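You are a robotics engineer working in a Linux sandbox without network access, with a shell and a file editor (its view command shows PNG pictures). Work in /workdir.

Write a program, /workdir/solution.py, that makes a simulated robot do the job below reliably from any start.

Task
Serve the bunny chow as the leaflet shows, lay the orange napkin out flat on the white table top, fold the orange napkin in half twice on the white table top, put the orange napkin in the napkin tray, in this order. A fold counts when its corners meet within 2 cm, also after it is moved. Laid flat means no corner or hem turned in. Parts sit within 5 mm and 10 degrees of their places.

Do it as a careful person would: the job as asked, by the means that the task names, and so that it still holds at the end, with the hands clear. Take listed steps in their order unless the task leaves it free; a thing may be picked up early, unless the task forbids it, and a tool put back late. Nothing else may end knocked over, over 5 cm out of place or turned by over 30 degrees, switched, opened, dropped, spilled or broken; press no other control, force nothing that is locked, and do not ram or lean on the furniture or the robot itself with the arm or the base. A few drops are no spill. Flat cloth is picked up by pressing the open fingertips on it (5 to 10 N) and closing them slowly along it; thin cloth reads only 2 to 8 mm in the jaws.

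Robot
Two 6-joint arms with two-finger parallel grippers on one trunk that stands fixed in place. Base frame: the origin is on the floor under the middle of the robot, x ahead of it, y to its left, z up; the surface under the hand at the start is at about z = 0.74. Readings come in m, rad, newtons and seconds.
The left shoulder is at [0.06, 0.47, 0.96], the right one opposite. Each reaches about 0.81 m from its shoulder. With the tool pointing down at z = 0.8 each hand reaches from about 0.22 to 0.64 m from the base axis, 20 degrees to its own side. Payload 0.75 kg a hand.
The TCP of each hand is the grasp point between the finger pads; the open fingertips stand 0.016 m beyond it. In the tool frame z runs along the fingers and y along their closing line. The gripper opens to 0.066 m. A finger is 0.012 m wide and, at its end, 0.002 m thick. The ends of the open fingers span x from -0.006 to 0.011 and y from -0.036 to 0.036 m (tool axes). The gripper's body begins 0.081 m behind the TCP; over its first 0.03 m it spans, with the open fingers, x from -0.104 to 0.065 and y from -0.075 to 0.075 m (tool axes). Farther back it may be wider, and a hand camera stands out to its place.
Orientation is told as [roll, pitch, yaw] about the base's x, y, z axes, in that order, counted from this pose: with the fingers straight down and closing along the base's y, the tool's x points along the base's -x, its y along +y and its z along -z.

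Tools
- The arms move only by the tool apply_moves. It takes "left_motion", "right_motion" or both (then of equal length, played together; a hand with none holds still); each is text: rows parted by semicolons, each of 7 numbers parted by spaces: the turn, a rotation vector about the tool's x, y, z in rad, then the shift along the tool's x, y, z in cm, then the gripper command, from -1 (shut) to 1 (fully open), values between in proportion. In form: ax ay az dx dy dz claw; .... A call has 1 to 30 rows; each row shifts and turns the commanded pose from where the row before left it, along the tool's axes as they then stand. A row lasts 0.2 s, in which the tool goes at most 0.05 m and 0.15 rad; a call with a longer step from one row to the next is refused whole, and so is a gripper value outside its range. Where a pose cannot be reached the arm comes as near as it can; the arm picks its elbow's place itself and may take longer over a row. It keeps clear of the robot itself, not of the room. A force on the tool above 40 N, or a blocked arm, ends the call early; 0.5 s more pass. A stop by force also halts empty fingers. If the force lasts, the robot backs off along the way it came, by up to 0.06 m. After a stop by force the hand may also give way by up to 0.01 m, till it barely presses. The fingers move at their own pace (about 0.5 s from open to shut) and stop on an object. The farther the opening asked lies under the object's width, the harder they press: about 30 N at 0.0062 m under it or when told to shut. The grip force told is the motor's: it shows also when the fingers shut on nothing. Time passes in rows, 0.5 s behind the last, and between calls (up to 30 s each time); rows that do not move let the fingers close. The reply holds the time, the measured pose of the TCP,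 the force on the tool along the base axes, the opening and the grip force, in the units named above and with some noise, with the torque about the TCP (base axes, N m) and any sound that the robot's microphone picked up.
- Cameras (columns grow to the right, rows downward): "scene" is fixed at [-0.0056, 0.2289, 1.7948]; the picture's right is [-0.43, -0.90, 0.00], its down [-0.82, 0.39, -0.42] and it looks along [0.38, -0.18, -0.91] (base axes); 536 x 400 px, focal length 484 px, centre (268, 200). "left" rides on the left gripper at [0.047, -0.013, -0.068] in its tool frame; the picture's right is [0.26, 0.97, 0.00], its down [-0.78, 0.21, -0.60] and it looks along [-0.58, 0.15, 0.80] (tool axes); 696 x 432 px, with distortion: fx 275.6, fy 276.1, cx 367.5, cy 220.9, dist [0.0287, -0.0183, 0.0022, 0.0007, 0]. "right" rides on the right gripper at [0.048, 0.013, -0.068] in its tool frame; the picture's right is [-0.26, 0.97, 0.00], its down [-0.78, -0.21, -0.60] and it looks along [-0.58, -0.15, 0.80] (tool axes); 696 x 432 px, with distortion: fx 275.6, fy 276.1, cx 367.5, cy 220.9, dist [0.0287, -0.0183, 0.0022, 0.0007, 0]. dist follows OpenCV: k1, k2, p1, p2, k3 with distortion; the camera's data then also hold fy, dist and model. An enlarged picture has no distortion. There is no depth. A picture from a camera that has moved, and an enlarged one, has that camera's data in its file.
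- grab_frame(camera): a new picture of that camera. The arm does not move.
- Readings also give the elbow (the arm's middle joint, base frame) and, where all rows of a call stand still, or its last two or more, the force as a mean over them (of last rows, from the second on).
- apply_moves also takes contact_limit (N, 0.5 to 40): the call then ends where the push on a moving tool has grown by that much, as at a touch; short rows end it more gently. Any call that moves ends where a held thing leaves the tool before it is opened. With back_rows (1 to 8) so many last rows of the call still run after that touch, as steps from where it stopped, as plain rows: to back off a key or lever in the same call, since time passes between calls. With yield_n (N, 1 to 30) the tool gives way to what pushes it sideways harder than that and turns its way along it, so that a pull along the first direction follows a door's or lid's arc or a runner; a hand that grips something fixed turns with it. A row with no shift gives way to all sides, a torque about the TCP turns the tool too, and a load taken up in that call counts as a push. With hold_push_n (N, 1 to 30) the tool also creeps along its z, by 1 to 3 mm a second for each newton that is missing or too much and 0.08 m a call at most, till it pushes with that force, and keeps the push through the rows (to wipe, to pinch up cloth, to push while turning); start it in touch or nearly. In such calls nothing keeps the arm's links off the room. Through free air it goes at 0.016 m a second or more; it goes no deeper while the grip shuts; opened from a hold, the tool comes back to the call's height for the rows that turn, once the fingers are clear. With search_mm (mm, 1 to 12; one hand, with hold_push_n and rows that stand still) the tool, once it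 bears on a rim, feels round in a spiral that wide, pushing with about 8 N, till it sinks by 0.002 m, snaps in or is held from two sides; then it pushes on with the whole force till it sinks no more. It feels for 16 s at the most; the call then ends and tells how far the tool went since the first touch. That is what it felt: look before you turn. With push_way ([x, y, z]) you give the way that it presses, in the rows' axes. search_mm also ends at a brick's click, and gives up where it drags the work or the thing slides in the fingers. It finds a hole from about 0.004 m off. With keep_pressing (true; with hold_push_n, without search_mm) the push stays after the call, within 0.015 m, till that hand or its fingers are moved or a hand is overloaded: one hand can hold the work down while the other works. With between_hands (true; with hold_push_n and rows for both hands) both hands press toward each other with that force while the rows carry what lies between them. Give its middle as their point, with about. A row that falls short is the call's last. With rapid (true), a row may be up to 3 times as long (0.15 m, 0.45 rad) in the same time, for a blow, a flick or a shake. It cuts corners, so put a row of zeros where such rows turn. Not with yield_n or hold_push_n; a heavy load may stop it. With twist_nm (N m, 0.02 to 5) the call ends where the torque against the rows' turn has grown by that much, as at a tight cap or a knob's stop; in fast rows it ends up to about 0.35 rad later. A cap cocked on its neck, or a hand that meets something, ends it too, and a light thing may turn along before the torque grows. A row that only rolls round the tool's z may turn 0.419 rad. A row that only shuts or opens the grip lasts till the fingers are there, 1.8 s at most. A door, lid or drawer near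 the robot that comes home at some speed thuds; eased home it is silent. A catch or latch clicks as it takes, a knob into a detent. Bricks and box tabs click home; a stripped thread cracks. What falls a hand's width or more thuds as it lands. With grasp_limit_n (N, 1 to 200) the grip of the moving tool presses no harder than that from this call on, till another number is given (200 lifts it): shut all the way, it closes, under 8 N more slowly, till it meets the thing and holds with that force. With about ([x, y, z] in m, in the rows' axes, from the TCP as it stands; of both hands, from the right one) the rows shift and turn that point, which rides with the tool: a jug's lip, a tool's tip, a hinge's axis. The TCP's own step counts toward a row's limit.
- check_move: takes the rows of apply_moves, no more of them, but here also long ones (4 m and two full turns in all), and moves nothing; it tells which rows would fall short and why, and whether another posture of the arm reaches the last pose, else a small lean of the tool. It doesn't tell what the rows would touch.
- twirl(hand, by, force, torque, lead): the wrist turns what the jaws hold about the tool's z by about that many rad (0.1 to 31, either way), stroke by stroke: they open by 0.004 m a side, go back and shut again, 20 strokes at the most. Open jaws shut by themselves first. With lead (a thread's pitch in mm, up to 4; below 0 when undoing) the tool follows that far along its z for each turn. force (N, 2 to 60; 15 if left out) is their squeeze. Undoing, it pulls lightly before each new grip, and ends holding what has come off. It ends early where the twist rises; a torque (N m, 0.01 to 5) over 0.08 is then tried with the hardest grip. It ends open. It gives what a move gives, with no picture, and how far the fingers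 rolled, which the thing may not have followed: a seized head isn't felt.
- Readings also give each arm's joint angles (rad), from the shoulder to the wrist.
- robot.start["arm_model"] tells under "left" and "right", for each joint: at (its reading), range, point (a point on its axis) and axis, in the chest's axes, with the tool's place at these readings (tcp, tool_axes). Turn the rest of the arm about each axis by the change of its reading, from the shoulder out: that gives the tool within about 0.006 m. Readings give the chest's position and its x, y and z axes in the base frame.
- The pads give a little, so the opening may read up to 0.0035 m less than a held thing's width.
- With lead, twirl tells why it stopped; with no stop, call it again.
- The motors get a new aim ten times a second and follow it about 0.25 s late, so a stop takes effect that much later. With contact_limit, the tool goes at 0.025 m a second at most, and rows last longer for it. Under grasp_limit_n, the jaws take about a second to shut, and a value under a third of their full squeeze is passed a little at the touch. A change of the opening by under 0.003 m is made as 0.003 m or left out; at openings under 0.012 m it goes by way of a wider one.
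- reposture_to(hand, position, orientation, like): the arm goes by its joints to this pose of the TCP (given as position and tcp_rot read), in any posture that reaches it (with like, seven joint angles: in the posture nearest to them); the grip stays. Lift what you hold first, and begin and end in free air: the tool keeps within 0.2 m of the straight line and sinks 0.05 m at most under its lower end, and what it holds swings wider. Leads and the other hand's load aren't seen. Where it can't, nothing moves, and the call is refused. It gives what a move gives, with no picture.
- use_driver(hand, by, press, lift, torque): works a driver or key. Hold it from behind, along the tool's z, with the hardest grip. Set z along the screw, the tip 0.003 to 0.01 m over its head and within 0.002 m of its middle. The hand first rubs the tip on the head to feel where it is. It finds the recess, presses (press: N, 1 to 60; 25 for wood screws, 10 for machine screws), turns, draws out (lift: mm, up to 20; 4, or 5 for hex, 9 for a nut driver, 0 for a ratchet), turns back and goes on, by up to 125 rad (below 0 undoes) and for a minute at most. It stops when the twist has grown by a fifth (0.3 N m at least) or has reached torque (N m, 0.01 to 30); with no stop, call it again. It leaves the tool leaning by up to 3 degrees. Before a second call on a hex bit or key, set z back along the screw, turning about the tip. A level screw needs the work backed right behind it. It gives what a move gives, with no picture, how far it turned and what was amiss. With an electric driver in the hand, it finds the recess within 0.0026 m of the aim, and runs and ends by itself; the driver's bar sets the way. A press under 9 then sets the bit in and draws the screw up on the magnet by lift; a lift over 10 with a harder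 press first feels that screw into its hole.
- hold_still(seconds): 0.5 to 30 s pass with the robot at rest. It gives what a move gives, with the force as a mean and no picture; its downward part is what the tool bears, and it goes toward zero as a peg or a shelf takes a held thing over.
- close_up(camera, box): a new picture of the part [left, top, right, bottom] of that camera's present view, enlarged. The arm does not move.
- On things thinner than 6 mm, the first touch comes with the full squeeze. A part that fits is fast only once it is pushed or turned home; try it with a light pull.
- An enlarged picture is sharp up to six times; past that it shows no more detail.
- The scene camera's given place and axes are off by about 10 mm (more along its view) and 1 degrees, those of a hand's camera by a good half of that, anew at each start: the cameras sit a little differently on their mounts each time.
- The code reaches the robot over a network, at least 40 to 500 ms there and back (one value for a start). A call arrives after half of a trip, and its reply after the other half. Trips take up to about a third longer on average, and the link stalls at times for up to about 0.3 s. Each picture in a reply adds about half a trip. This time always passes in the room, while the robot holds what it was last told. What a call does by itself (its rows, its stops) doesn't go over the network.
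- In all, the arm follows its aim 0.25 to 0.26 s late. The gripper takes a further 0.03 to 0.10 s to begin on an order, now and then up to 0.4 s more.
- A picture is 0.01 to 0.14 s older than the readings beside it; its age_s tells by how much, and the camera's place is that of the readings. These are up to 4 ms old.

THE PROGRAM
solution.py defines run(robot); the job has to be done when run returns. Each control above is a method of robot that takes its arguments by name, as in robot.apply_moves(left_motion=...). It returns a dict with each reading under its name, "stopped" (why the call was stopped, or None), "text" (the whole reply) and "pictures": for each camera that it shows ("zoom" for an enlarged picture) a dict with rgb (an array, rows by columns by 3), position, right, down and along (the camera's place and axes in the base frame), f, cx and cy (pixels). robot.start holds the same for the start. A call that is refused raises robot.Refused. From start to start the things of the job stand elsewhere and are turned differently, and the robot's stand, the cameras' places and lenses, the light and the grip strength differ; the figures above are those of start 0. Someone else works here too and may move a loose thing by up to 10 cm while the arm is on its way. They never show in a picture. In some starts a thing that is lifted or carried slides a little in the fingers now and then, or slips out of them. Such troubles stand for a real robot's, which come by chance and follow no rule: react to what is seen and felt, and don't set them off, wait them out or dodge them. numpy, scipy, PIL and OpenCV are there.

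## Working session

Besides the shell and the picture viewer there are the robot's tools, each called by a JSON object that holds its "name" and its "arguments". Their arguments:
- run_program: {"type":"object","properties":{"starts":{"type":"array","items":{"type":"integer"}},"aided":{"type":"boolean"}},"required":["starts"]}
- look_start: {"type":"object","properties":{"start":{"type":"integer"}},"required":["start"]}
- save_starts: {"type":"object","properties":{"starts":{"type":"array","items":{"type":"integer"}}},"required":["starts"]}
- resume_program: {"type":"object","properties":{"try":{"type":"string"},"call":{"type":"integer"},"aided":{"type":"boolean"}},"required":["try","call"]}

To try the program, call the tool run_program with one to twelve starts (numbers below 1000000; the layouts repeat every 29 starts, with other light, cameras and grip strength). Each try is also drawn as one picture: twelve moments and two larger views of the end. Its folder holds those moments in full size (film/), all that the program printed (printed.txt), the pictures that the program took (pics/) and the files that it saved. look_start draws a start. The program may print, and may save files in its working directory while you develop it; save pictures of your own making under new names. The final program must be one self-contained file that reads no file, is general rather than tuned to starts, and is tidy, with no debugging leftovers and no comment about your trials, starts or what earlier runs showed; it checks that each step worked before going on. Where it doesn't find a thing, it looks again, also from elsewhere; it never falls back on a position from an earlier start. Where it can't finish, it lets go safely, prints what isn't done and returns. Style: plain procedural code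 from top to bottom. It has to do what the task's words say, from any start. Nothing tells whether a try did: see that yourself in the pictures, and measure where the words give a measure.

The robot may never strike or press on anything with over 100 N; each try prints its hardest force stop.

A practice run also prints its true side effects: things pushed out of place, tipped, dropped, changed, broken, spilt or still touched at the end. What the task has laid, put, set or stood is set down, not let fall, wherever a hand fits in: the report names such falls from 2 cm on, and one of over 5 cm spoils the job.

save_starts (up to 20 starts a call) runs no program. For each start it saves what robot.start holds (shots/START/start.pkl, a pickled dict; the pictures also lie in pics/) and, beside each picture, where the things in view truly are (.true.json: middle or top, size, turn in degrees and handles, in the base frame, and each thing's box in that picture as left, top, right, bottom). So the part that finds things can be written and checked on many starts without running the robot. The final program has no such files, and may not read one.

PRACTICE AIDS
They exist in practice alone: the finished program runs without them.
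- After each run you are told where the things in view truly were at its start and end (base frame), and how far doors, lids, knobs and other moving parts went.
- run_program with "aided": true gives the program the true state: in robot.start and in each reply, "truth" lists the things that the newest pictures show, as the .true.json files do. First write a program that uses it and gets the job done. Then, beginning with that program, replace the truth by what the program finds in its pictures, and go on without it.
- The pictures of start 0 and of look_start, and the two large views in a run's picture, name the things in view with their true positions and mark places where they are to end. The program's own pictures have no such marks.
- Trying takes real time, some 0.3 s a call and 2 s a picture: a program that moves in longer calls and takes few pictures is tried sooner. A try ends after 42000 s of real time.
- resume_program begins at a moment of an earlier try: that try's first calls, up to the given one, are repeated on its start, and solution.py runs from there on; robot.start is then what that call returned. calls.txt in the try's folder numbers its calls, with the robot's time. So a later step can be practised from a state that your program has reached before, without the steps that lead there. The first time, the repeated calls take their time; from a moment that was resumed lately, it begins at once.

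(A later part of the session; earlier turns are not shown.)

```bash
cd /workdir && cat src/p5_serve.py
```

```text
# ---------------------------------------------------------------- finding things

def find_cloth(views, low, high, step=0.003):
    """The outline of the largest piece of orange cloth in this area."""
    points = at_height(grid(low, high, step), TABLE + 0.002)
    mask = np.nan_to_num(from_above(views, [likeness(view, "cloth") for view in views], points)) > 0.5
    for name in PLACE:
        if name in PATCH:
            mask &= distance_to(name, points)[0] > 0
    mask = cv2.morphologyEx(mask.astype(np.uint8), cv2.MORPH_OPEN, np.ones((3, 3), np.uint8))
    loops = cv2.findContours(mask, cv2.RETR_EXTERNAL, cv2.CHAIN_APPROX_NONE)[0]
    loop = max(loops, key=cv2.contourArea, default=None)
    if loop is None or cv2.contourArea(loop) * step ** 2 < 0.007:
        return None
    return points[loop[:, 0, 1], loop[:, 0, 0], :2]


def find_table_edge(views):
    """Where the table top begins, on the robot's side."""
    points = at_height(grid((0.1, -0.4), (0.45, 0.4), 0.003), TABLE)
    share = np.nan_to_num(from_above(views, [likeness(view, "table") for view in views], points)).mean(1)
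    return points[np.argmax(share > 0.6 * share.max()), 0, 0]


def find_things(views):
    """Find the leaflet, the table's edge, the loose parts and the napkin in pictures of the whole table."""
    if "leaflet" not in PLACE:
        place, score = find_leaflet(views)
        if score > 0.25:
            PLACE["leaflet"] = place
    JOB["edge"] = find_table_edge(views)
    loose = [name for name in SEATS if name not in JOB["done"]]
    for name in loose:
        PLACE.pop(name, None)
        LEVEL.pop(name, None)
    for name in loose:
        place, score = spot(views, name, (0.15, -0.75), (0.75, 0.4), avoid=[thing for thing in PLACE if thing in PATCH])
        if score > 0.35:
            PLACE[name] = place
    JOB["cloth"] = find_cloth(views, (0.15, -0.4), (0.8, 0.7))
    if JOB["cloth"] is not None:
        PLACE["heap"] = np.r_[JOB["cloth"].mean(0), 0.0]


def look_for(name):
    """Search for a part that is not where it was: first around there, then all over the table."""
    if name in PLACE:
        view = look_at(nearer_hand(PLACE[name]), PLACE[name], 0.3)
        measure(view, "board", 0.0)
        for level in (0.0, BOARD_TOP):
            LEVEL[name] = level
            if measure(view, name, 0.14, tilt=0.1) and (distance_to("board", at_height(PLACE[name], 0.0))[0] < 0) == (level > 0):
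                return True
    for shift in (0.03, -0.04):
        for hand in HANDS:
            travel(hand, overview_poses(hand, shift * SIDE[hand])[0])
        find_things(overview(HANDS, shift))
        if name in PLACE and measure(look_at(nearer_hand(PLACE[name]), PLACE[name], 0.22), name, 0.04):
            return True
    return False


# ---------------------------------------------------------------- planning the grasps

GRIP = {"loaf": 9, "plug": 6, "chutney": 20, "carrot": 20, "raita": 20, "spoon": 20}
BREAD = ("loaf", "plug")
HOVER = 0.05


def seat_of(name):
    """Where a part belongs, as [x, y, yaw]; the plug goes by the loaf that it closes."""
    if name == "plug":
        return PLACE["loaf"]
    return np.r_[laid(SEATS[name][:2], PLACE["board"]), PLACE["board"][2]]


def grasps_of(name):
    """Ways to hold a part, as rows of the hand's pose in the part's frame and the width held."""
    pitches, across = np.arange(-0.8, 0.81, 0.1), [-np.pi / 2, np.pi / 2]
    if name == "loaf":
        return combinations([0], [0], [0.04], [-0.07, 0, 0.07], pitches, across, [0.058])
    if name == "plug":
        return np.vstack([combinations([0], [0], [0.0155], [-0.12, 0, 0.12], pitches, yaws, [width])
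                          for yaws, width in ((across, 0.04), ([0, np.pi], 0.056))])
    if name == "spoon":
        return np.vstack([combinations([-0.04, -0.028, -0.015, 0.0], [0], [0.0028 + 0.01 * roll ** 2], [roll], pitches, [0, np.pi], [0.011])
                          for roll in (-0.4, -0.3, -0.15, 0, 0.15, 0.3, 0.4)])
    return combinations([0], [0], [0.017], [0], pitches, np.arange(24) * np.pi / 12, [0.0415])


def wide_enough(width):
    return np.minimum(OPENING, width + np.where(width < 0.02, 0.013, 0.02))


def holding_poses(hand, grasps, places, level):
    xy = places[..., :2] + grasps[..., :1] * way(places[..., 2])
    angles = grasps[..., 3:6] + places[..., 2:] * [0, 0, 1]
    return unwound(hand, np.concatenate([at_height(xy, TABLE + level + grasps[..., 2]), angles], -1))


def awkwardness(hand, poses, openings, skip):
    """The cost of working at these poses: 100 or more where they are out of reach or touch something."""
    cost = np.maximum(strain(hand, poses), strain(hand, backed(poses, HOVER)) / 2) + strain(hand, raised(poses, HOVER)) // 100 * 2
    cost[cost >= 50] = 200.0
    for opening in np.unique(openings):
        these = (cost < 50) & (openings == opening)
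        room = np.minimum(*(clearance(p[these], hand_points(opening), skip) for p in (poses, backed(poses, 0.025))))
        cost[these] += np.clip(1 - room / 0.014, 0, 9) ** 2 * 6 + 100 * (room < 0)
    return cost


def seat_choices(name):
    """Rows of the turns about the vertical, and about the spoon's handle, that a part may have over its seat."""
    turns = np.arange(0, 2 * np.pi, PERIOD.get(name, np.pi / 12))
    return combinations(turns, np.arange(-0.4, 0.41, 0.1) if name == "spoon" else [0.0])


def seat_costs(hand, name, grasps):
    """For each of these grasps and each seat choice, the cost of putting the part in its seat."""
    costs = []
    for yaw, roll in seat_choices(name):
        poses = holding_poses(hand, grasps, seat_of(name) + [0, 0, yaw], SEATS[name][2] + 0.004 * (name == "spoon"))
        poses[:, 3] += roll * np.cos(grasps[:, 5])
        costs.append(awkwardness(hand, poses, grasps[:, 6] + 0.007, (name, "board") + ("loaf",) * (name == "plug")) + 5 * abs(roll))
    return np.array(costs).T


def lean_costs(hand, grasps):
    return 6 * np.abs(grasps[:, 3]) + 2 * np.abs(grasps[:, 4]) + (hand == "left") + (grasps[:, 6] == 0.056)


def pick_choices(hand, name):
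    """The best grasps for a part where it lies, and their costs."""
    grasps, level = grasps_of(name), LEVEL.get(name, 0.0)
    under = ["board"] * (level > 0) + ["loaf"] * (level > 0.03)
    poses = holding_poses(hand, grasps, PLACE[name], level)
    cost = awkwardness(hand, poses, wide_enough(grasps[:, 6]), [name] + under) + lean_costs(hand, grasps)
    best = np.argsort(cost)[:60]
    return grasps[best], cost[best]


def plan_part(name):
    """The cost, hand and grasp of the best way to take a part straight to its seat."""
    plans = []
    for hand in HANDS:
        grasps, cost = pick_choices(hand, name)
        cost = cost + seat_costs(hand, name, grasps).min(1)
        plans.append((cost.min(), hand, grasps[cost.argmin()], None))
    return min(plans, key=lambda plan: plan[0])


def plan_relay(name):
    """The cost, hand, grasp and free place for a part that must be put down and taken anew on its way."""
    steps = np.arange(-0.175, 0.18, 0.025)
    places = PLACE[name] + combinations(steps, steps, np.arange(12) * np.pi / 6)
    points = at_height(places[:, None, :2] + np.linspace(-1, 1, 3)[:, None] * SIZE[name][0] * way(places[:, None, 2]), TABLE)
    room = [distance_to(thing, points)[0] for thing in PLACE if thing in SIZE and thing != name] + [points[..., 0] - JOB["edge"]]
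    if JOB["cloth"] is not None:
        room.append(length(points[..., None, :2] - JOB["cloth"][::4]).min(-1))
    room = np.min(room, axis=(0, 2)) - SIZE[name][1]
    places, onward = places[room > 0.015], []
    for hand in HANDS:
        grasps = grasps_of(name)[grasps_of(name)[:, 5] < np.pi + 0.1]
        cost = seat_costs(hand, name, grasps).min(1) + lean_costs(hand, grasps)
        onward += [cost[i] + 2 * strain(hand, holding_poses(hand, grasps[i], places, 0.0)) for i in np.argsort(cost)[:40]]
    onward = np.min(onward, 0) + 60 * np.maximum(0.05 - room[room > 0.015], 0)
    plans = [(200.0, None, None, None)]
    for hand in HANDS:
        for grasp, cost in list(zip(*pick_choices(hand, name)))[:8]:
            few = np.argsort(onward + strain(hand, holding_poses(hand, grasp, places, 0.0)))[:30]
            poses = holding_poses(hand, grasp, places[few], 0.0)
            cost = cost + onward[few] + awkwardness(hand, poses, np.full(len(few), grasp[6] + 0.01), [name])
            plans.append((cost.min(), hand, grasp, places[few[cost.argmin()]]))
    return min(plans, key=lambda plan: plan[0])


# ---------------------------------------------------------------- serving

def draw_out_board():
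    """If a seat lies too near the robot's deck, grip the board between two hollows and draw it out a little."""
    start = PLACE["board"]
    for pull in (0.0, 0.015, 0.03, 0.042):
        PLACE["board"] = start + [pull, 0, 0]
        upright = {name: grasps_of(name)[np.abs(grasps_of(name)[:, 3:5]).sum(1) < 0.01] for name in ("loaf", "chutney", "spoon")}
        if all(min(seat_costs(hand, name, grasps[:12]).min() for hand in HANDS) < 1.2 for name, grasps in upright.items()):
            break
    PLACE["board"] = start
    if not pull:
        return
    hand = "right"
    measure(look_at(hand, start, 0.3), "board", 0.14)
    pairs = np.array([(seat_of(a)[:2], seat_of(b)[:2]) for a in DISHES for b in DISHES if a != b])
    poses = unwound(hand, np.c_[at_height(pairs.mean(1), TABLE + 0.0105), np.zeros((6, 2)), heading(pairs[:, 0] - pairs[:, 1]) + np.pi / 2])
    pose = poses[(awkwardness(hand, poses, np.full(6, 0.056), ["board"]) - poses[:, 0]).argmin()]
    travel(hand, raised(pose, 0.04), 0.056)
    lower({hand: pose}, [0.02, 0.008, 0.0])
    set_opening([hand], 0.0, grasp_limit_n=25)
    set_opening([hand], 0.0)
    print('   board grip', gap(hand), pull)  #D
    creep({hand: pose + [pull, 0, 0, 0, 0, 0]}, pace=0.005)
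    let_go(hand, 0.04)
    measure(look_at(hand, start + [pull, 0, 0], 0.3), "board", 0.06)
    print('   board', PLACE['board'] - start)  #D


def let_go(hand, width):
    """Open the fingers and draw back; where they catch in a hollow, ease them out of it first."""
    opening, start = min(OPENING, width + 0.008), where(hand)
    for rise in (0.005, 0.01, 0.015):
        set_opening([hand], opening, 2)
        if gap(hand) < opening - 0.003:
            set_opening([hand], opening, 2)
        if gap(hand) > opening - 0.003:
            break
        print('   CAUGHT', gap(hand))  #D
        set_opening([hand], 0.0)
        creep({hand: raised(start, rise)})
    else:
        set_opening([hand], opening, 2)
    glide({hand: backed(ARM[hand]["goal"], HOVER + 0.02)}, pace=0.012)
    renew_aim(hand)


def pick_up(name, hand, grasp):
    """Take a part with this grasp.  Gives its origin and axes in the tool's frame, or None."""
    level, above = LEVEL.get(name, 0.0), SIZE[name][3] - grasp[2]
    planned = holding_poses(hand, grasp, PLACE[name], level)
    park(other(hand))
    travel(hand, backed(planned, HOVER + above), OPENING)
    fit = measure(look(hand), name, 0.03, tilt=0.1 if level and name != "plug" else 0.008)
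    if not fit:
        look_for(name)
        return None
    pose = holding_poses(hand, grasp, PLACE[name], level)
    if length(pose[:2] - planned[:2]) > 0.015 or abs(pose[5] - planned[5]) > 0.25:
        return None
    if level:
        pose[:2] += fit["axes"][:2, 2] * (grasp[2] + above / 2)
        pose[2] = max(pose[2], TABLE + BOARD_TOP + 0.001)
    glide({hand: backed(pose, above + 0.024)}, pace=0.012, opening=wide_enough(grasp[6]))
    for back in (above + 0.012, above / 4 + 0.003, 0.0):
        creep({hand: backed(pose, back)})
    trim([hand], 0.002, 2)
    set_opening([hand], 0.0, grasp_limit_n=GRIP[name])
    set_opening([hand], 0.0)
    print('   grip', name, hand, grasp.round(2), gap(hand), JOB['reply'][hand + '_grasp_force'], ((where(hand) - pose) * 1e3).round(1)[:3])  #D
    if not grasp[6] * (0.7 if name in BREAD else 1.0) - 0.004 < gap(hand) < grasp[6] + 0.005:
        let_go(hand, grasp[6])
        return None
    now = where(hand)
    origin, axes = attitude(now).T @ (body_of(name)[1] - now[:3]), attitude(now).T @ fit["axes"]
    origin[1] = -grasp[2] * axes[1, 2]
    LEVEL.pop(name, None)
    glide({hand: raised(pose, 0.035)}, pace=0.012)
    return None if has_lost(hand, name, grasp) else (origin, axes)


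def pose_for(hand, hold, place, level, roll=0.0):
    """The hand's pose at which what it holds is at this place."""
    axes, pivot = turn(2, place[2]) @ turn(0, roll), np.array([0, 0, 0.006])
    tool = axes @ hold[1].T
    return make_pose(hand, at_height(place, TABLE + level) + pivot - axes @ pivot - tool @ hold[0], tool)


def see_held(view, name, hold, width):
    """Fit the part between the fingers, which squash the bread.  Gives its origin and axes in the tool's frame."""
    tip, tool = view["tool"]
    closing = np.abs(hold[1][1])
    squash = 1 - closing ** 2 * (1 - view["gap"] / width) * (name in BREAD)
    fits = [fit_shape(view, lambda eye: edges_of(name, eye / squash) * np.r_[squash, squash, 1, 1, 1],
                      tip + tool @ (hold[0] + shift), tool @ hold[1], np.r_[0.004 - 0.003 * closing, 0.015 + 0.05 * closing],
                      reaches=(16, 10, 6, 4, 3))
            for shift in ([0, 0, 0], [0, 0, 0.007], [0.005, 0, 0], [-0.005, 0, 0])]
    fit = max(fits, key=lambda fit: fit["met"] * (1.15 if fit is fits[0] else 1))
    print('   held', name, fit['met'], round(fit['share'], 2), ((tool.T @ (fit["origin"] - tip) - hold[0]) * 1e3).round(1), np.degrees(spin_of(tool.T @ fit['axes'] @ hold[1].T)).round(1))  #D
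    return (tool.T @ (fit["origin"] - tip), tool.T @ fit["axes"]) if fit["share"] > 0.45 and fit["met"] > 20 else hold


def held_body(view, name, hold):
    tip, tool = view["tool"]
    return [(name, tip + tool @ hold[0], tool @ hold[1])]


def load_of(name, hold):
    """What travel() has to know of a held part."""
    points = np.vstack([at_height(loop[::4], z) for rings in BODIES[name] for loop, z in rings])
    return dict(load=hold[0] + points @ hold[1].T, skip=[name], pace=0.025)


def has_lost(hand, name, grasp):
    """True if the part has left the fingers; it is then thought to lie under them."""
    if gap(hand) > grasp[6] / 2:
        return False
    print('   LOST', name, where(hand))  #D
    PLACE[name] = np.r_[where(hand)[:2], PLACE[name][2]]
    glide({hand: raised(where(hand), 0.03)})
    renew_aim(hand)
    look_for(name)
    return True


def wiggle(hand):
    """Circle the fingertips from the wrist, so that a part that rests on the rim of its seat slips in."""
    pose, steps = ARM[hand]["goal"], np.arange(1, 19)
    arm = attitude(pose)[:, 2] * (WRIST + TIP[2])
    swings = [spin(at_height(size * way(angle), 0.0)) for size, angle in zip(np.interp(steps, [0, 9, 16, 18], [0.012, 0.028, 0.028, 0]), steps * 0.85)]
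    play({hand: [np.r_[make_pose(hand, pose[:3] + swing @ arm - arm, swing @ attitude(pose)), 0.0] for swing in swings]})


def see_board_past(hand, name, hold):
    """Measure the board, looking past the part in the hand."""
    for aside in (0.12, -0.12, 0.0):
        view = look_at(hand, PLACE["board"][:2] + [0, aside], 0.28, **load_of(name, hold))
        held = held_body(view, name, hold)
        fit = measure(view, "board", 0.0, held) or measure(view, "board", 0.14, held)
        if fit:
            return fit
    return None


def aim_at_seat(name, hand, grasp, hold):
    """Carry the held part over its seat and aim it by sight.  Gives the pose in which it
    will sit, its turn there and how it lies in the hand, or None if it is lost on the way."""
    seen = None
    for _ in range(3):
        yaw, roll = seat_choices(name)[seat_costs(hand, name, grasp[None])[0].argmin()]
        planned = pose_for(hand, hold, seat_of(name) + [0, 0, yaw], SEATS[name][2], roll)
        travel(hand, raised(planned, 0.035 if name == "plug" else 0.05), **load_of(name, hold))
        if has_lost(hand, name, grasp):
            return None
        view = look(hand)
        hold = see_held(view, name, hold, grasp[6])
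        seen = measure(view, "board", 0.0, held_body(view, name, hold)) or seen
        if name == "plug":
            seen = measure(view, "loaf", 0.0, held_body(view, name, hold)) or seen
        pose = pose_for(hand, hold, seat_of(name) + [0, 0, yaw], SEATS[name][2], roll)
        print('   aim', ((pose - planned) * 1e3).round(1), seen and (seen['met'], round(float(seen['share']), 2))); aim_truth(view, name, hold)  #D
        if not seen:
            seen = see_board_past(hand, name, hold)
        elif length(pose[:2] - planned[:2]) < 0.015:
            break
    # The fingertips stay above the rim of the seat.
    pose[2] = max(pose[2], TABLE + (SEATS["loaf"][2] + SIZE["loaf"][3] + 0.005 if name == "plug" else BOARD_TOP))
    return pose, yaw, hold


def went_in(name, hand, grasp, hold, pose):
    """Ease the held part into its seat.  False if it is felt or seen to catch on the rim."""
    for height in (0.006, 0.0015):
        creep({hand: raised(pose, height)})
    if name != "plug":
        press([hand], 3.0, 0.007)
        print('   pressed', ((where(hand) - pose) * 1e3).round(1)[:3], round(push_felt(hand), 1), end='')  #D
        wiggle(hand)
    print('   end', ((where(hand) - pose) * 1e3).round(1)[:3], round(push_felt(hand), 1))  #D
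    high = where(hand)[2] - pose[2]
    if name == "spoon":
        return creep({hand: raised(where(hand), 0.002)})
    if name in DISHES:
        return high < 0.0035
    origin, axes = see_held(look(hand), name, hold, grasp[6])
    seat_truth(name)  #D
    return high < 0.006 and length(spin_of(axes @ hold[1].T)[:2]) < 0.07


def put_in_seat(name, hand, grasp, hold):
    """Set the held part down in its seat, aiming anew where it catches.  False if it is lost on the way."""
    for tries_left in (2, 1, 0):
        aim = aim_at_seat(name, hand, grasp, hold)
        if aim is None:
            return False
        pose, yaw, hold = aim
        lower({hand: pose}, [0.028, 0.02, 0.012])
        trim([hand], 0.0007)
        if has_lost(hand, name, grasp):
            return False
        if went_in(name, hand, grasp, hold, pose) or not tries_left:
            break
        glide({hand: raised(pose, 0.03)}, pace=0.012)
    LEVEL[name], PLACE[name] = SEATS[name][2], seat_of(name) + [0, 0, yaw]
    let_go(hand, grasp[6])
    return True


def put_aside(name, hand, grasp, hold, place):
    pose = pose_for(hand, hold, place, 0.0)
    travel(hand, raised(pose, 0.03), **load_of(name, hold))
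    if not has_lost(hand, name, grasp):
        lower({hand: pose}, [0.012, 0.002])
        press([hand], 2.0, 0.01)
        PLACE[name] = place
        let_go(hand, grasp[6])


def misfit(hand, name):
    """Look at a part on the board.  Under 1 if it sits well in its seat."""
    set_opening([hand], OPENING)
    for distance in (0.0, 0.2, 0.27):
        view = look_at(hand, seat_of(name), distance) if distance else look(hand)
        base = measure(view, "board", distance / 5)
        if name == "plug":
            base = measure(view, "loaf", 0.0)
            PLACE[name][:2] = PLACE["loaf"][:2]
        fit = measure(view, name, 0.0, tilt=0.008 if name == "plug" else 0.15)
        if base and fit:
            turned = wrap(PLACE[name][2] - seat_of(name)[2], PERIOD.get(name, 1e-9))
            high = (fit["origin"][2] - base["origin"][2] - SEATS[name][2]) * (name != "plug")
            print('   seen', (own_frame(seat_of(name), PLACE[name]) * 1e3).round(1), 'yaw %.1f high %.1f tilt %.1f share %.2f' % (np.degrees(turned), high * 1e3, np.degrees(np.arccos(fit['axes'][2, 2])), fit['share']), distance)  #D
            aside, lean = length(PLACE[name][:2] - seat_of(name)[:2]), length(fit["axes"][:2, 2])
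            if name == "spoon":
                return max(aside / 0.0046, abs(turned) / 0.12, high / 0.006, lean / 0.13)
            return max(aside / 0.0035, abs(turned) / 0.1, high / 0.0028, lean / 0.055)
    look_for(name)
    return 9.0


def serve(name):
    """Bring one part to its seat.  True once it is seen to sit there."""
    puts = 0
    for _ in range(12):
        if name not in PLACE and not look_for(name):
            return False
        part, (cost, hand, grasp, place) = name, plan_part(name)
        if cost > 12:
            cost, hand, grasp, place = min(plan_relay(name), (cost + 2, hand, grasp, place), key=lambda plan: plan[0])
        neighbours = [thing for thing in SEATS if thing in PLACE and thing != name and thing not in JOB["done"]]
        if cost > 100 and neighbours:
            part = min(neighbours, key=lambda thing: length(PLACE[thing][:2] - PLACE[name][:2]))
            cost, hand, grasp, place = plan_relay(part)
        if cost > 100:
            return False
        hold = pick_up(part, hand, grasp)
        if hold and place is not None:
            put_aside(part, hand, grasp, hold, place)
        elif hold and put_in_seat(name, hand, grasp, hold):
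            puts += 1
            r = misfit(hand, name)
            seat_truth(name)  #D
            if r < (1.0 if puts < 3 else 1.8):
                return True
    return False
```

```bash
cd /workdir && cat src/p4_room.py src/p6_board.py dev_hooks.py ex.py e25.py e35.py
```

```text
# ---------------------------------------------------------------- keeping clear

# The hand's body as boxes of (x from, x to, half y, back from, back to), counted from the fingertips.
HAND_BOXES = ((-0.04, 0.028, 0.078, 0.088, 0.122), (0.028, 0.062, 0.024, 0.085, 0.11),
              (-0.12, -0.04, 0.027, 0.11, 0.155), (-0.043, 0.025, 0.04, 0.13, 0.21))
DECK_FRONT, DECK_TOP = 0.165, 0.89


def hand_points(opening):
    """Points on the hand's surface in the tool's axes, the fingers' ends left out."""
    points = [(x, sign * (opening / 2 + y), -back) for back in (0.008, 0.018, 0.03, 0.045, 0.06, 0.075)
              for x in (-0.005 - 0.4 * back, 0.0, 0.005 + 0.26 * back)
              for y in (0.09 * back, 0.002 + min(0.42 * back, 0.028)) for sign in (-1, 1)]
    for low, high, half, *backs in HAND_BOXES:
        points += [(x, y, -back) for x in np.linspace(low, high, 3) for y in np.linspace(-half, half, 2 + int(half / 0.015))
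                   for back in backs]
    return np.array(points)


def clearance(poses, points, skip=()):
    """For each pose, how near these points of the hand come to anything."""
    points = poses[..., None, :3] + points @ np.swapaxes(attitude(poses), -1, -2)
    gaps = [points[..., 2] - TABLE + 0.012, np.maximum(points[..., 0] - DECK_FRONT + 0.01, points[..., 2] - DECK_TOP)]
    gaps += [np.maximum(*distance_to(name, points)) for name in PLACE if name in SIZE and name not in skip]
    if "leaflet" in PLACE:
        aside = np.abs(own_frame(PLACE["leaflet"], points)[..., 1]) - LEAFLET_HALF
        gaps.append(np.max([0.9 * before_leaflet(points), aside, points[..., 2] - TABLE - LEAFLET_HEIGHT], 0) - 0.004)
    return np.min(gaps, 0).min(-1)


def unwound(hand, poses):
    """These poses, with each yaw on the turn that the wrist can take."""
    poses, outward = np.array(poses, float), bearing(hand, poses)
    poses[..., 5] = outward + wrap(poses[..., 5] - outward)
    return poses


def strain(hand, poses):
    """0 where the arm is at ease, rising to 1 near its limits and to 100 beyond them."""
    q = joints_for(hand, poses)
    room = np.minimum(q - JOINT_LOW, JOINT_HIGH - q).min(-1)
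    return np.where(reachable(hand, poses), np.maximum(np.clip(1 - room / 0.2, 0, 1), np.clip(2 - q[..., 2] / 0.4, 0, 1)), 100.0)


def backed(poses, by):
    """These poses, drawn back along the fingers."""
    poses = np.array(poses, float)
    poses[..., :3] -= by * attitude(poses)[..., 2]
    return poses


def combinations(*choices):
    return np.stack(np.meshgrid(*choices, indexing="ij"), -1).reshape(-1, len(choices))


def travel(hand, goal, opening=None, load=None, skip=(), pace=0.03):
    """Go to a pose over whatever lies between; load holds points of what the hand carries."""
    start = ARM[hand]["goal"]
    points = np.vstack([hand_points(OPENING if load is None else gap(hand)), [[0, 0, 0]] if load is None else load])
    best = (-1.0, None)
    for height, pull in combinations(max(start[2], goal[2]) + np.arange(0, 0.15, 0.015), [0.0, 0.1]):
        first, last = np.r_[start[:2], height, start[3:]], np.r_[goal[:2], height, goal[3:]]
        middle = (first + last) / 2
        middle[0] = max(middle[0] - pull, min(middle[0], 0.32))
        room = clearance(np.vstack([np.linspace(first, middle, 12)[1:], np.linspace(middle, last, 12)[:-1]]), points, skip).min()
        if room > best[0] + 0.003:
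            best = (room, [first, middle, last, goal] if pull else [first, last, goal])
        if room > 0.028:
            break
    return glide({hand: best[1]}, pace, opening)


def park(hand):
    if length(ARM[hand]["goal"] - rest_pose(hand)) > 0.01:
        travel(hand, rest_pose(hand))


def view_pose(hand, target, distance, yaw=None):
    """A clear pose from which the hand's camera looks down on this point as steeply as it can."""
    target = at_height(target, TABLE)
    yaw = bearing(hand, target) / 2 if yaw is None else yaw
    angles = combinations([-0.3, 0.0, 0.3], np.arange(-0.7, 0.55, 0.1), yaw + np.arange(-1.2, 1.3, 0.3))
    poses = unwound(hand, aim_camera(hand, target, distance, angles))
    eyes, _ = camera_at(hand, poses[:, :3], attitude(poses), ARM[hand]["fault"])
    cost = (length(unit(eyes - target)[:, :2]) * 3 + np.abs(angles[:, 0]) + np.abs(angles[:, 2] - yaw) * 0.4 + strain(hand, poses)
            + 50 * (clearance(poses, hand_points(OPENING)) < 0.035) + 50 * (poses[:, 2] < TABLE + 0.09))
    return poses[cost.argmin()]


def nearer_hand(point):
    return "left" if point[1] > 0.05 else "right"


def look_at(hand, target, distance, **carrying):
    park(other(hand))
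    travel(hand, view_pose(hand, target, distance), **(carrying or {"opening": OPENING}))
    return look(hand)


# ---------------------------------------------------------------- touching down

def push_felt(hand):
    return JOB["reply"][hand + "_wrist_force"][2] - ARM[hand]["idle"]


def lower(poses, heights):
    """Come down to these poses through these heights, noting at the first what force is felt in free air."""
    for step, height in enumerate(heights):
        creep({hand: raised(pose, height) for hand, pose in poses.items()}, pace=0.012)
        if not step:
            for hand in poses:
                ARM[hand]["idle"] = JOB["reply"][hand + "_wrist_force"][2]


def press(hands, force, deepest=0.004):
    """Lean the shoulders on until the hands push down with this force, or have sunk that far below their goals."""
    for _ in range(8):
        weak = [hand for hand in hands if push_felt(hand) < force - 1 and where(hand)[2] > ARM[hand]["goal"][2] - deepest]
        if not weak:
            return
        for hand in weak:
            ARM[hand]["lead"][1] += np.clip((force - push_felt(hand)) / 700, 0.002, 0.012)
        play({hand: [np.r_[ARM[hand]["goal"], ARM[hand]["opening"]]] * 2 for hand in weak})


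# ---------------------------------------------------------------- making room for the napkin

NAPKIN = 0.298


def napkin_spot():
    """The middle of the place where the napkin is to be spread: before the leaflet, beside the tray."""
    farthest = PLACE["leaflet"][0] if "leaflet" in PLACE else JOB["edge"] + 0.41
    x = min(max(JOB["edge"] + 0.185, 0.42), farthest - 0.185)
    return np.array([max(x, 0.365), min(0.03, outline("tray")[:, 1].min() - 0.19)])


def see_board():
    """Measure the board, looking farther around where it has been moved."""
    hand = nearer_hand(PLACE["board"])
    for distance, reach in ((0.3, 0.04), (0.36, 0.14)):
        view = look_at(hand, PLACE["board"], distance)
        if measure(view, "board", 0.0) or measure(view, "board", reach):
            return True
    return False


def push_poses(hand, sign):
    """Leaning poses with both fingertips at the side of the board from which it is pushed to the left (1) or right (-1)."""
    yaw = PLACE["board"][2]
    push = sign * np.pi / 2 + wrap(yaw - sign * np.pi / 2, np.pi / 2)
    touch = PLACE["board"][:2] - SIZE["board"][int(abs(np.cos(push - yaw)) < 0.7)] * way(push)
    return unwound(hand, [[*touch, TABLE + 0.007, 0.0, -lean * np.cos(flip), push + flip]
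                          for lean in np.arange(0.2, 1.05, 0.1) for flip in (0.0, np.pi)])


def slide_board(target):
    """Push the board, with what is on it, sideways to this point.  True once it is seen there."""
    for _ in range(8):
        if not see_board():
            return False
        ahead, aside = np.clip(target[:2] - PLACE["board"][:2], -0.06, 0.06)
        print('   slide', PLACE['board'], target)  #D
        if abs(aside) < 0.012:
            return True
        sign, plans = np.sign(aside), []
        before = np.array([0, -0.014 * sign, 0, 0, 0, 0])
        after = np.array([np.clip(ahead, -0.2 * abs(aside), 0.2 * abs(aside)), aside, 0, 0, 0, 0])
        for hand in HANDS:
            poses = push_poses(hand, sign)
            cost = (awkwardness(hand, poses, np.full(len(poses), OPENING), ["board", "heap"]) + np.abs(poses[:, 4])
                    + strain(hand, poses + before) + strain(hand, poses + after))
            plans.append((cost.min(), hand, cost.argmin()))
        cost, hand, choice = min(plans)
        if cost > 100:
            return False
        planned = push_poses(hand, sign)[choice]
        print('   push', hand, planned, cost)  #D
        park(other(hand))
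        travel(hand, raised(planned + before, 0.06), OPENING)
        measure(look(hand), "board", 0.14)
        pose = push_poses(hand, sign)[choice]
        if length(pose[:2] - planned[:2]) < 0.015:
            lower({hand: pose + before}, [0.03, 0.012, 0.0])
            creep({hand: pose + after}, pace=0.005)
            glide({hand: [pose + after + before, raised(pose + after + before, 0.07)]}, pace=0.012)
            renew_aim(hand)
            settle("board", PLACE["board"] + after[:3])
    return False


def make_room():
    """Push the board to the right until the napkin has room beside it."""
    excess = outline("board")[:, 1].max() - (JOB["spot"][1] - 0.195)
    return excess < 0.012 or slide_board(PLACE["board"][:2] - [0, excess])


# ---- development hooks
import pickle as _pk, time as _time, copy as _copy, os as _os
np.set_printoptions(precision=4, suppress=True, linewidth=170)
_LOG = []
_DEV = dict(calls=0, n=0, truth={})
_mv = make_view
def make_view(hand, picture):
    v = _mv(hand, picture)
    _LOG.append(dict(hand=hand, picture=picture, reply={k: x for k, x in JOB['reply'].items() if k != 'pictures'}, arm=_copy.deepcopy(ARM), place=_copy.deepcopy(PLACE), level=dict(LEVEL), tag=JOB.get('tag'), truth=_copy.deepcopy(_DEV['truth']), call=_DEV['calls']))
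    v['n'] = len(_LOG) - 1
    return v
class _Proxy:
    def __init__(s, r):
        s.r = r; s.start = r.start; s.Refused = r.Refused; s.note(r.start)
    def note(s, reply):
        for t in reply.get('truth', []): _DEV['truth'][t['name']] = t
    def __getattr__(s, k):
        f = getattr(s.r, k)
        def g(**a):
            r = f(**a); _DEV['calls'] += 1; s.note(r)
            if k == 'apply_moves' and (r['stopped'] or any(' hand' in q for q in r)): print('   [%d] stop:' % _DEV['calls'], (r['stopped'] or '')[11:70], [(q[:5], r[q][7:80]) for q in r if ' hand out' in q])
            return r
        return g
_begin = begin
def begin(robot):
    _begin(_Proxy(robot))
def truth(name):
    for k, t in _DEV['truth'].items():
        if name in k and 'centre' in t: return t
def checkpoint(tag):
    print('checkpoint', tag, 'call', _DEV['calls'], 'time', JOB['reply']['time'])
    _pk.dump(dict(arm=ARM, place=PLACE, level=LEVEL, dev=_DEV, job={k: v for k, v in JOB.items() if k != 'robot'}), open('ck_%s.pkl' % tag, 'wb'))
def restore(robot, run, tag):
    d = _pk.load(open('/workdir/runs/%s/ck_%s.pkl' % (run, tag), 'rb'))
    ARM.update(d['arm']); [a.setdefault('trail', TRAIL.copy()) for a in ARM.values()]; PLACE.update(d['place']); LEVEL.update(d.get('level', {})); JOB.update(d['job']); _DEV.update(d['dev']); JOB['robot'] = _Proxy(robot)
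def dump():
    _pk.dump(dict(log=_LOG, jl=_JL, arm=ARM, place=PLACE, start=JOB['robot'].start, job={k: v for k, v in JOB.items() if k not in ('robot', 'reply')}), open('log.pkl', 'wb'))
def st(tag='', hands=HANDS):
    r = JOB['reply']
    print(tag, 't', r['time'], *['%s %s F%s gap %.4f g%.0f' % (h[0], where(h).round(4), r[h + '_wrist_force'], gap(h), r[h + '_grasp_force']) for h in hands])
def snap(name, cam='scene', at=None, rad=0.3):
    r = JOB['robot']
    if cam == 'scene' and at is not None:
        if 'scene' not in _DEV: _DEV['scene'] = {k: v for k, v in r.grab_frame(camera='scene')['pictures']['scene'].items() if k != 'rgb'}
        p = _DEV['scene']; l = (np.asarray(at) - p['position']) @ camera_axes(p); u, v = l[:2] / l[2] * p['f'] + [p['cx'], p['cy']]; s = rad * p['f'] / l[2]
        p = r.close_up(camera='scene', box=[int(max(0, u - s * 1.34)), int(max(0, v - s)), int(min(536, u + s * 1.34)), int(min(400, v + s))])['pictures']['zoom']
    elif cam == 'scene': p = r.grab_frame(camera=cam)['pictures'][cam]
    else: p = r.grab_frame(camera=cam)['pictures'][cam]; make_view(cam, p)
    _DEV['n'] += 1
    cv2.imwrite('x%02d_%s.png' % (_DEV['n'], name), p['rgb'][..., ::-1])
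def nap(tag=''):
    n = truth('orange napkin'); C = np.array(n['own_corners'])
    print(tag, 'nap', n['own_corners'], n['lies_open'], n['top_z'], np.round([np.linalg.norm(C[a] - C[(a + 1) % 4]) for a in range(4)], 3), {k: v for k, v in n.items() if k not in ('own_corners', 'lies_open', 'top_z', 'box', 'name', 'corners', 'centre')}); return C
def topmap(name, views, c, rad=.22, marks=()):
    pts = at_height(grid(np.asarray(c[:2]) - rad, np.asarray(c[:2]) + rad, rad / 320), TABLE)
    im = np.dstack([from_above(views, [np.where(v['free'], v['rgb'][..., k] / v['white'][k] * 200, np.nan).astype(np.float32) for v in views], pts) for k in (2, 1, 0)])
    im = np.ascontiguousarray(np.clip(np.nan_to_num(im), 0, 255).astype(np.uint8)[::-1, ::-1])
    px = lambda p: (int((c[1] + rad - p[1]) * 320 / rad), int((c[0] + rad - p[0]) * 320 / rad))
    for x in np.arange(0, .9, .1):
        for y in np.arange(-.7, .8, .1): cv2.drawMarker(im, px((x, y)), (255, 0, 0), 0, 7)
    cv2.putText(im, '%.2f %.2f' % tuple(c[:2]), (500, 630), 0, .6, (255, 0, 0), 2)
    t = truth('orange napkin')
    for i, p in enumerate(t['own_corners'] if t else []): cv2.circle(im, px(p), 3, (0, 255, 0), -1); cv2.putText(im, str(i), px(p), 0, .6, (0, 160, 0), 2)
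    for p in marks: cv2.circle(im, px(p), 5, (255, 0, 255), 1)
    _DEV['n'] += 1; cv2.imwrite('x%02d_%s.png' % (_DEV['n'], name), im)
_NM={'loaf':'curry','plug':'plug','spoon':'spoon','chutney':'chutney','carrot':'carrot','raita':'raita'}
def seat_truth(n):
    b,t=truth('board'),truth(_NM[n]);B=np.r_[b['centre'][:2],np.radians(b['yaw'])]
    print('   TRUE',n,((own_frame(B,np.array(t['centre']))-SEATS[n][:2])*1e3).round(1),'yaw',round(np.degrees(wrap(np.radians(t['yaw'])-B[2],PERIOD.get(n,1e-9)))),'tilt',t['tilt'],t['foot_top_z'])
_JL = []
_play0 = play
def play(paths, **o):
    q0 = {h: (inverse(h, *ARM[h]['aim']), read_joints(h)) for h in paths}
    cm = {h: joints_for(h, np.asarray(p)[:, :6]) + ARM[h]['lead'] for h, p in paths.items()}
    r = _play0(paths, **o)
    for h in paths: _JL.append(dict(hand=h, c0=q0[h][0], q0=q0[h][1], cmd=cm[h], q=read_joints(h), ok=r, o=o, call=_DEV['calls'], tag=JOB.get('tag'), F=JOB['reply'][h + '_wrist_force'], gap=gap(h)))
    return r
import builtins as _b
def say(*a): _b.print(*a); print(*a)
def print(*a, **k):
    with open('dev.txt', 'a') as f: _b.print(*a, **k, file=f)
def aim_truth(view, name, hold):
    t = truth(_NM[name]); tip, tool = view['tool']; mid = tip + tool @ (hold[0] + hold[1] @ [0, 0, SIZE[name][3] / 2])
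    base = truth('curry') if name == 'plug' else truth('board'); est = PLACE['loaf' if name == 'plug' else 'board']
    if t and base: print('   EST-TRUE held', ((mid - t['centre']) * 1e3).round(1), 'base', ((est[:2] - base['centre'][:2]) * 1e3).round(1), 'yaw %.0f' % np.degrees(where(view['hand'])[5]))
def resume(robot, base, tag):
    restore(robot, base + '_' + _os.getcwd().split('_')[-1], tag); _DEV['n'] = 0
def nap(tag=''):
    n = truth('orange napkin'); C = np.array(n['own_corners'])
    print(tag, ' '.join('%d,%d,%d' % (c[0] * 1e3, c[1] * 1e3, round(c[2] * 1e3 - 740)) for c in C), 'open', n['lies_open'], 'top', round(n['top_z'] * 1e3 - 740), 'd01,12,23,30,02,13', [int(round(1000*np.linalg.norm(C[a] - C[b]))) for a,b in ((0,1),(1,2),(2,3),(3,0),(0,2),(1,3))]); return C
def top(name='top'):
    vs=see_napkin();nap(name);Q=spread_corners(vs);topmap(name,vs,cloth_box()[:2],marks=Q[:,:2]);print('   Q',Q[:,3].round(2),(length(Q[:,:2]-np.roll(Q[:,:2],1,0))*1e3).round(),'area %.3f'%(cv2.contourArea((JOB['cloth']*1e3).astype(np.float32))/298**2));return vs,Q
def RUN(): return int(_os.getcwd().split('/')[-1][:3])
def rel(tag=''):
    n=truth('orange napkin');C=np.array(n['own_corners']);D=length(C[:,None]-C[None])
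    u=unit(C[:,:2].mean(0)-np.array(n['centre'][:2]));a=heading(u)+np.pi/4;R=(C-C[3]);R[:,:2]=np.c_[R[:,:2]@way(a),R[:,:2]@way(a+np.pi/2)]
    print(tag,'max %d'%round(D.max()*1e3),'rel',' '.join('%d,%d,%d'%tuple(np.round(r*1e3)) for r in R[:3]),'c3',(C[3]*1e3-[0,0,740]).round(),'open',n['lies_open'],'top',round(n['top_z']*1e3-740))
def meet(tag,fw=None):
    """each lifted corner less the corner that it is to meet: ahead, to the left, up"""
    n=truth('orange napkin');C=np.array(n['own_corners'])
    if fw is not None:
        o=np.argsort(C[:,:2]@fw);lf=np.array([-fw[1],fw[0]]);P=[(i,[j for j in o[2:] if (i-j)%2][0] if length(C[o[0]]-C[o[1]])<.1 else min(o[2:],key=lambda j:abs((C[j]-C[i])[:2]@lf))) for i in sorted(o[:2],key=lambda i:-C[i,1] if length(C[o[0]]-C[o[1]])>.1 else C[i,2])]
        _DEV['meet']=(fw,lf,P);nap(tag);return
    fw,lf,P=_DEV['meet']
    print(tag,' '.join('%d>%d: %d,%d,%d'%(i,j,round((C[i]-C[j])[:2]@fw*1e3),round((C[i]-C[j])[:2]@lf*1e3),round((C[i]-C[j])[2]*1e3)) for i,j in P),'open',n['lies_open'],'top',round(n['top_z']*1e3-740))
_run=run
def run(robot):
    try: _run(robot)
    finally:
        print('END',JOB['done'],JOB['reply']['time'])
        for n in JOB['done'][:6]: seat_truth(n)
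        dump()
def run(robot):
    resume(robot,'101','f1')
    try:
        f=JOB['fw'];smooth_fold(1,spread_corners(see_napkin()),f);lies_in_layers(2);checkpoint('f1')
        turn_strip(f);Q=lies_in_layers(2);JOB['Q']=Q;checkpoint('turned')
        f=fold(Q,2);JOB['fw']=f;vs,Q=top('drop2');JOB['Q']=Q;checkpoint('drop2');smooth_fold(2,Q,f);lies_in_layers(4);rel('F2');checkpoint('f2')
    finally: dump()
```

```bash
cd /workdir && cat runs/101_start0/dev.txt | cut -c1-200 | head -40; cat runs/102_start0/dev.txt | cut -c1-200 | tail -42; cat e29.py; cat show.sh
```

```text
   fold costs [np.float64(0.3), np.float64(120.3)]
FOLD 1 [ 1.   -0.03] 317,194,1 302,-100,1 591,-110,1 610,180,1 open 0.98 top 7 d01,12,23,30,02,13 [294, 289, 291, 293, 409, 416]
   corner left [ 0.     0.002  0.    -0.011]
   corner right [ 0.004 -0.002  0.     0.079]
   touch [(array([-0.7, -0. ,  3. ]), 7.6), (array([0.1, 0.6, 3. ]), 8.8)] gap [0.0033, 0.0029]
   pinched 0>3: -261,16,2 1>2: -236,20,3 open 0.89 top 21
   lifted 0>3: -203,27,59 1>2: -176,18,52 open 0.69 top 72
   behind left 0.0 0.14
   behind right 0.0 0.01
   apex 0>3: -155,20,112 1>2: -138,23,101 open 0.55 top 125
   land left [[ 0.004 -0.016  0.08   0.472]]
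   land right [[-0.01  -0.02  -0.16   0.291]]
   down 0>3: -62,10,18 1>2: -59,9,19 open 0.51 top 35
   dropped 0>3: -39,6,17 1>2: -7,5,6 open 0.51 top 18
   brushed 0>3: -24,4,9 1>2: -6,5,3 open 0.5 top 15
   brushed 0>3: -27,5,11 1>2: -6,5,3 open 0.5 top 15
   ironed 0>3: -26,5,14 1>2: -5,6,2 open 0.51 top 15
L2 share 0.477 [0.46 0.87 0.89 0.68] [-4. -3. -9.  0.] 557,162,15 535,-124,3 540,-130,1 583,156,1 open 0.51 top 15 d01,12,23,30,02,13 [287, 8, 289, 30, 293, 284]
checkpoint f1 call 472 time 759.2
      drift [array([-4., -3., -1.]), array([-5.,  7.,  1.])]
   pressed 0>3: -28,6,14 1>2: -3,7,1 open 0.51 top 15
   ironed 0>3: -28,8,14 1>2: -4,7,1 open 0.52 top 15
   pinned 0>3: -28,7,14 1>2: -3,6,1 open 0.52 top 15
   brushed 0>3: -24,6,9 1>2: -3,6,1 open 0.5 top 15
      drift [array([-2., -5., -2.]), array([-2.,  7.,  1.])]
   pressed 0>3: -26,7,15 1>2: -3,6,2 open 0.51 top 17
   ironed 0>3: -25,6,14 1>2: -3,7,1 open 0.52 top 15
L2 share 0.477 [0.37 0.88 0.89 0.57] [-7. -1. -4. -3.] 550,160,15 520,-129,2 523,-136,1 575,153,1 open 0.52 top 15 d01,12,23,30,02,13 [291, 8, 294, 29, 298, 287]
checkpoint f1 call 512 time 822.1
L2 share 0.487 [0.87 0.88 0.84 0.45] [-3.  3. -8. -1.] 574,-44,14 287,-78,2 281,-82,1 572,-71,1 open 0.51 top 15 d01,12,23,30,02,13 [289, 7, 291, 30, 296, 285]
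checkpoint turned call 534 time 873.0
   fold costs [np.float64(0.7), np.float64(202.7)]
FOLD 2 [1.   0.06] 574,-44,14 287,-78,2 281,-82,1 572,-71,1 open 0.51 top 15 d01,12,23,30,02,13 [289, 7, 291, 30, 296, 285]
   corner left [ 0.    -0.002  0.     0.038]
   corner right [ 0.    -0.002  0.     0.097]
   touch [(array([ 0. , -1.1,  3.5]), 12.7), (array([ 0.1, -1.5,  1.8]), 11.7)] gap [0.0042, 0.0079]
   pinched 2>3: -251,25,25 1>0: -247,20,14 open 0.45 top 31
   lifted 2>3: -193,21,74 1>0: -191,11,66 open 0.37 top 83
   behind left 0.0 0.0
   behind right 0.0 0.05
   apex 2>3: -148,23,128 1>0: -148,14,121 open 0.3 top 137
   land left [[ 0.004 -0.016 -0.16  -0.221]]
   land right [[0.01  0.008 0.08  0.002]]
   down 2>3: -52,25,36 1>0: -57,21,33 open 0.28 top 47
   dropped 2>3: -22,22,9 1>0: -13,8,-8 open 0.29 top 26
drop2 553,-64,13 540,-57,5 525,-60,10 548,-81,1 open 0.29 top 26 d01,12,23,30,02,13 [17, 16, 32, 21, 28, 26]
   Q [0.75 0.85 0.83 0.34] [132. 164. 153. 155.] area 0.260
checkpoint drop2 call 575 time 936.0
   pinned 2>3: -20,22,9 1>0: -12,8,-7 open 0.28 top 25
   brushed 2>3: -17,23,9 1>0: -11,10,-5 open 0.27 top 21
      drift [array([-6., -5., -2.]), array([-3.,  6., -0.])]
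   pressed 2>3: -16,23,10 1>0: -11,9,-6 open 0.27 top 19
   ironed 2>3: -18,19,9 1>0: -11,9,-6 open 0.29 top 19
   pinned 2>3: -18,19,8 1>0: -12,9,-5 open 0.28 top 18
   brushed 2>3: -16,19,10 1>0: -12,10,2 open 0.27 top 20
      drift [array([-5., -8., -3.]), array([-1.,  5.,  1.])]
   pressed 2>3: -16,17,7 1>0: -11,9,6 open 0.27 top 19
   ironed 2>3: -17,17,9 1>0: -11,11,0 open 0.28 top 18
L4 share 0.257 [0.76 0.85 0.86 0.37] [-5. -3.  2. 13.] 543,-65,5 531,-55,5 521,-61,10 539,-77,1 open 0.28 top 18 d01,12,23,30,02,13 [16, 13, 26, 13, 23, 24]
F2 max 26 rel 5,11,4 -5,23,4 -16,18,9 c3 [539. -77.   1.] open 0.28 top 18
checkpoint f2 call 609 time 998.5
def RUN(): return int(_os.getcwd().split('/')[-1][:3])
def side(tag,target,hand='right',r=0.07):
    v=look(hand);u=project(v,np.array([target]))[0];s=r*276/length(v['eye']-target)
    p=JOB['robot'].close_up(camera=hand,box=[int(max(0,u[0]-s*1.3)),int(max(0,u[1]-s)),int(min(696,u[0]+s*1.3)),int(min(432,u[1]+s))])['pictures']['zoom']
    _DEV['n']+=1;cv2.imwrite('x%02d_%s.png'%(_DEV['n'],tag),p['rgb'][...,::-1])
def midv(Q,opening,force,ys,lean=0.35):
    fw=unit((Q[[0,3]]-Q[[1,2]])[:,:2].sum(0));place=np.r_[Q[:,:2].mean(0),heading(fw)]
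    H=list(ys);one=len(H)==1
    print('VARIANT mid',opening,force,ys)
    def PP(a,h,o=0.0): return {k:cloth_pose(k,laid([a,ys[k]],place),h,place[2]+SIDE[k]*np.pi/2*(-1 if one else 1),o,-0.2 if one else lean)[0] for k in H}
    def G(r): glide({k:[p[k] for p in r] for k in H},0.015)
    P=PP(0,0,opening);hover(P)
    if one: travel('right',np.r_[laid([0,-.24],place),.79,0,-.55,place[2]+np.pi/2],OPENING)
    tg=lambda z:np.r_[laid([0,-.075],place),TABLE+z]
    pinch(P,opening,force);nap('   pinched')
    if one: side('pinched',tg(.01))
    G([PP(0,0.07)]);nap('   70')
    if one: side('70',tg(.04))
    G([PP(0,0.15)])
    if one: side('150',tg(.08),r=.09)
    G([PP(-0.08,0.165)]);nap('   165')
    G([PP(a,h) for a,h in((-0.06,0.13),(-0.02,0.095),(0.03,0.05),(0.065,0.022))])
    rows=[{h:np.r_[p,o] for h,p in PP(a,0.022).items()} for a,o in zip(np.linspace(.068,.09,4),(0,.044,.044,.044))]
    play({h:[r[h] for r in rows] for h in H});set_opening(H,.044);lift_off(H)
    if one: side('laid',tg(.0),r=.09)
    JOB['cloth']=place[:2]+circle(.1);lies_in_layers(4);checkpoint('f2')
_pinch=pinch
def classical(Q,inside,opening,force):
    global pinch
    print('VARIANT classical',inside,opening,force)
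    HEM_GRIPS[2]=(inside,opening,-1,0.3)
    pinch=lambda p,o,f:_pinch(p,o,force)
    fold(Q,2);lies_in_layers(4);checkpoint('f2')
#!/bin/bash
# show.sh N: dev.txt of the newest N runs, and a montage with one row for each
cd /workdir; R=$(ls -d runs/* | tail -$1); for r in $R; do echo "== $r"; cat $r/dev.txt | cut -c1-${4:-230}; done
python3 - "${2:-330}" "${3:-x*}" $R <<'P'
import sys,cv2,numpy as np,glob
H=int(sys.argv[1]);rows=[]
for r in sys.argv[3:]:
    ims=[]
    for f in sorted(glob.glob(r+'/'+sys.argv[2]+'.png')):
        i=cv2.imread(f);i=cv2.resize(i,(int(H*i.shape[1]/i.shape[0]),H),interpolation=cv2.INTER_AREA);cv2.putText(i,r.split('start')[1]+':'+f.split('/')[-1][1:-4],(2,14),0,.5,(0,120,0),2);ims.append(i)
    rows+=ims
L=[[]]
for i in rows:
    if sum(k.shape[1] for k in L[-1])+i.shape[1]>2000: L.append([])
    L[-1].append(i)
L=[np.hstack(l) for l in L];W=max(r.shape[1] for r in L)
cv2.imwrite('v/a.png',np.vstack([np.pad(r,((0,0),(0,W-r.shape[1]),(0,0))) for r in L]))
P
```

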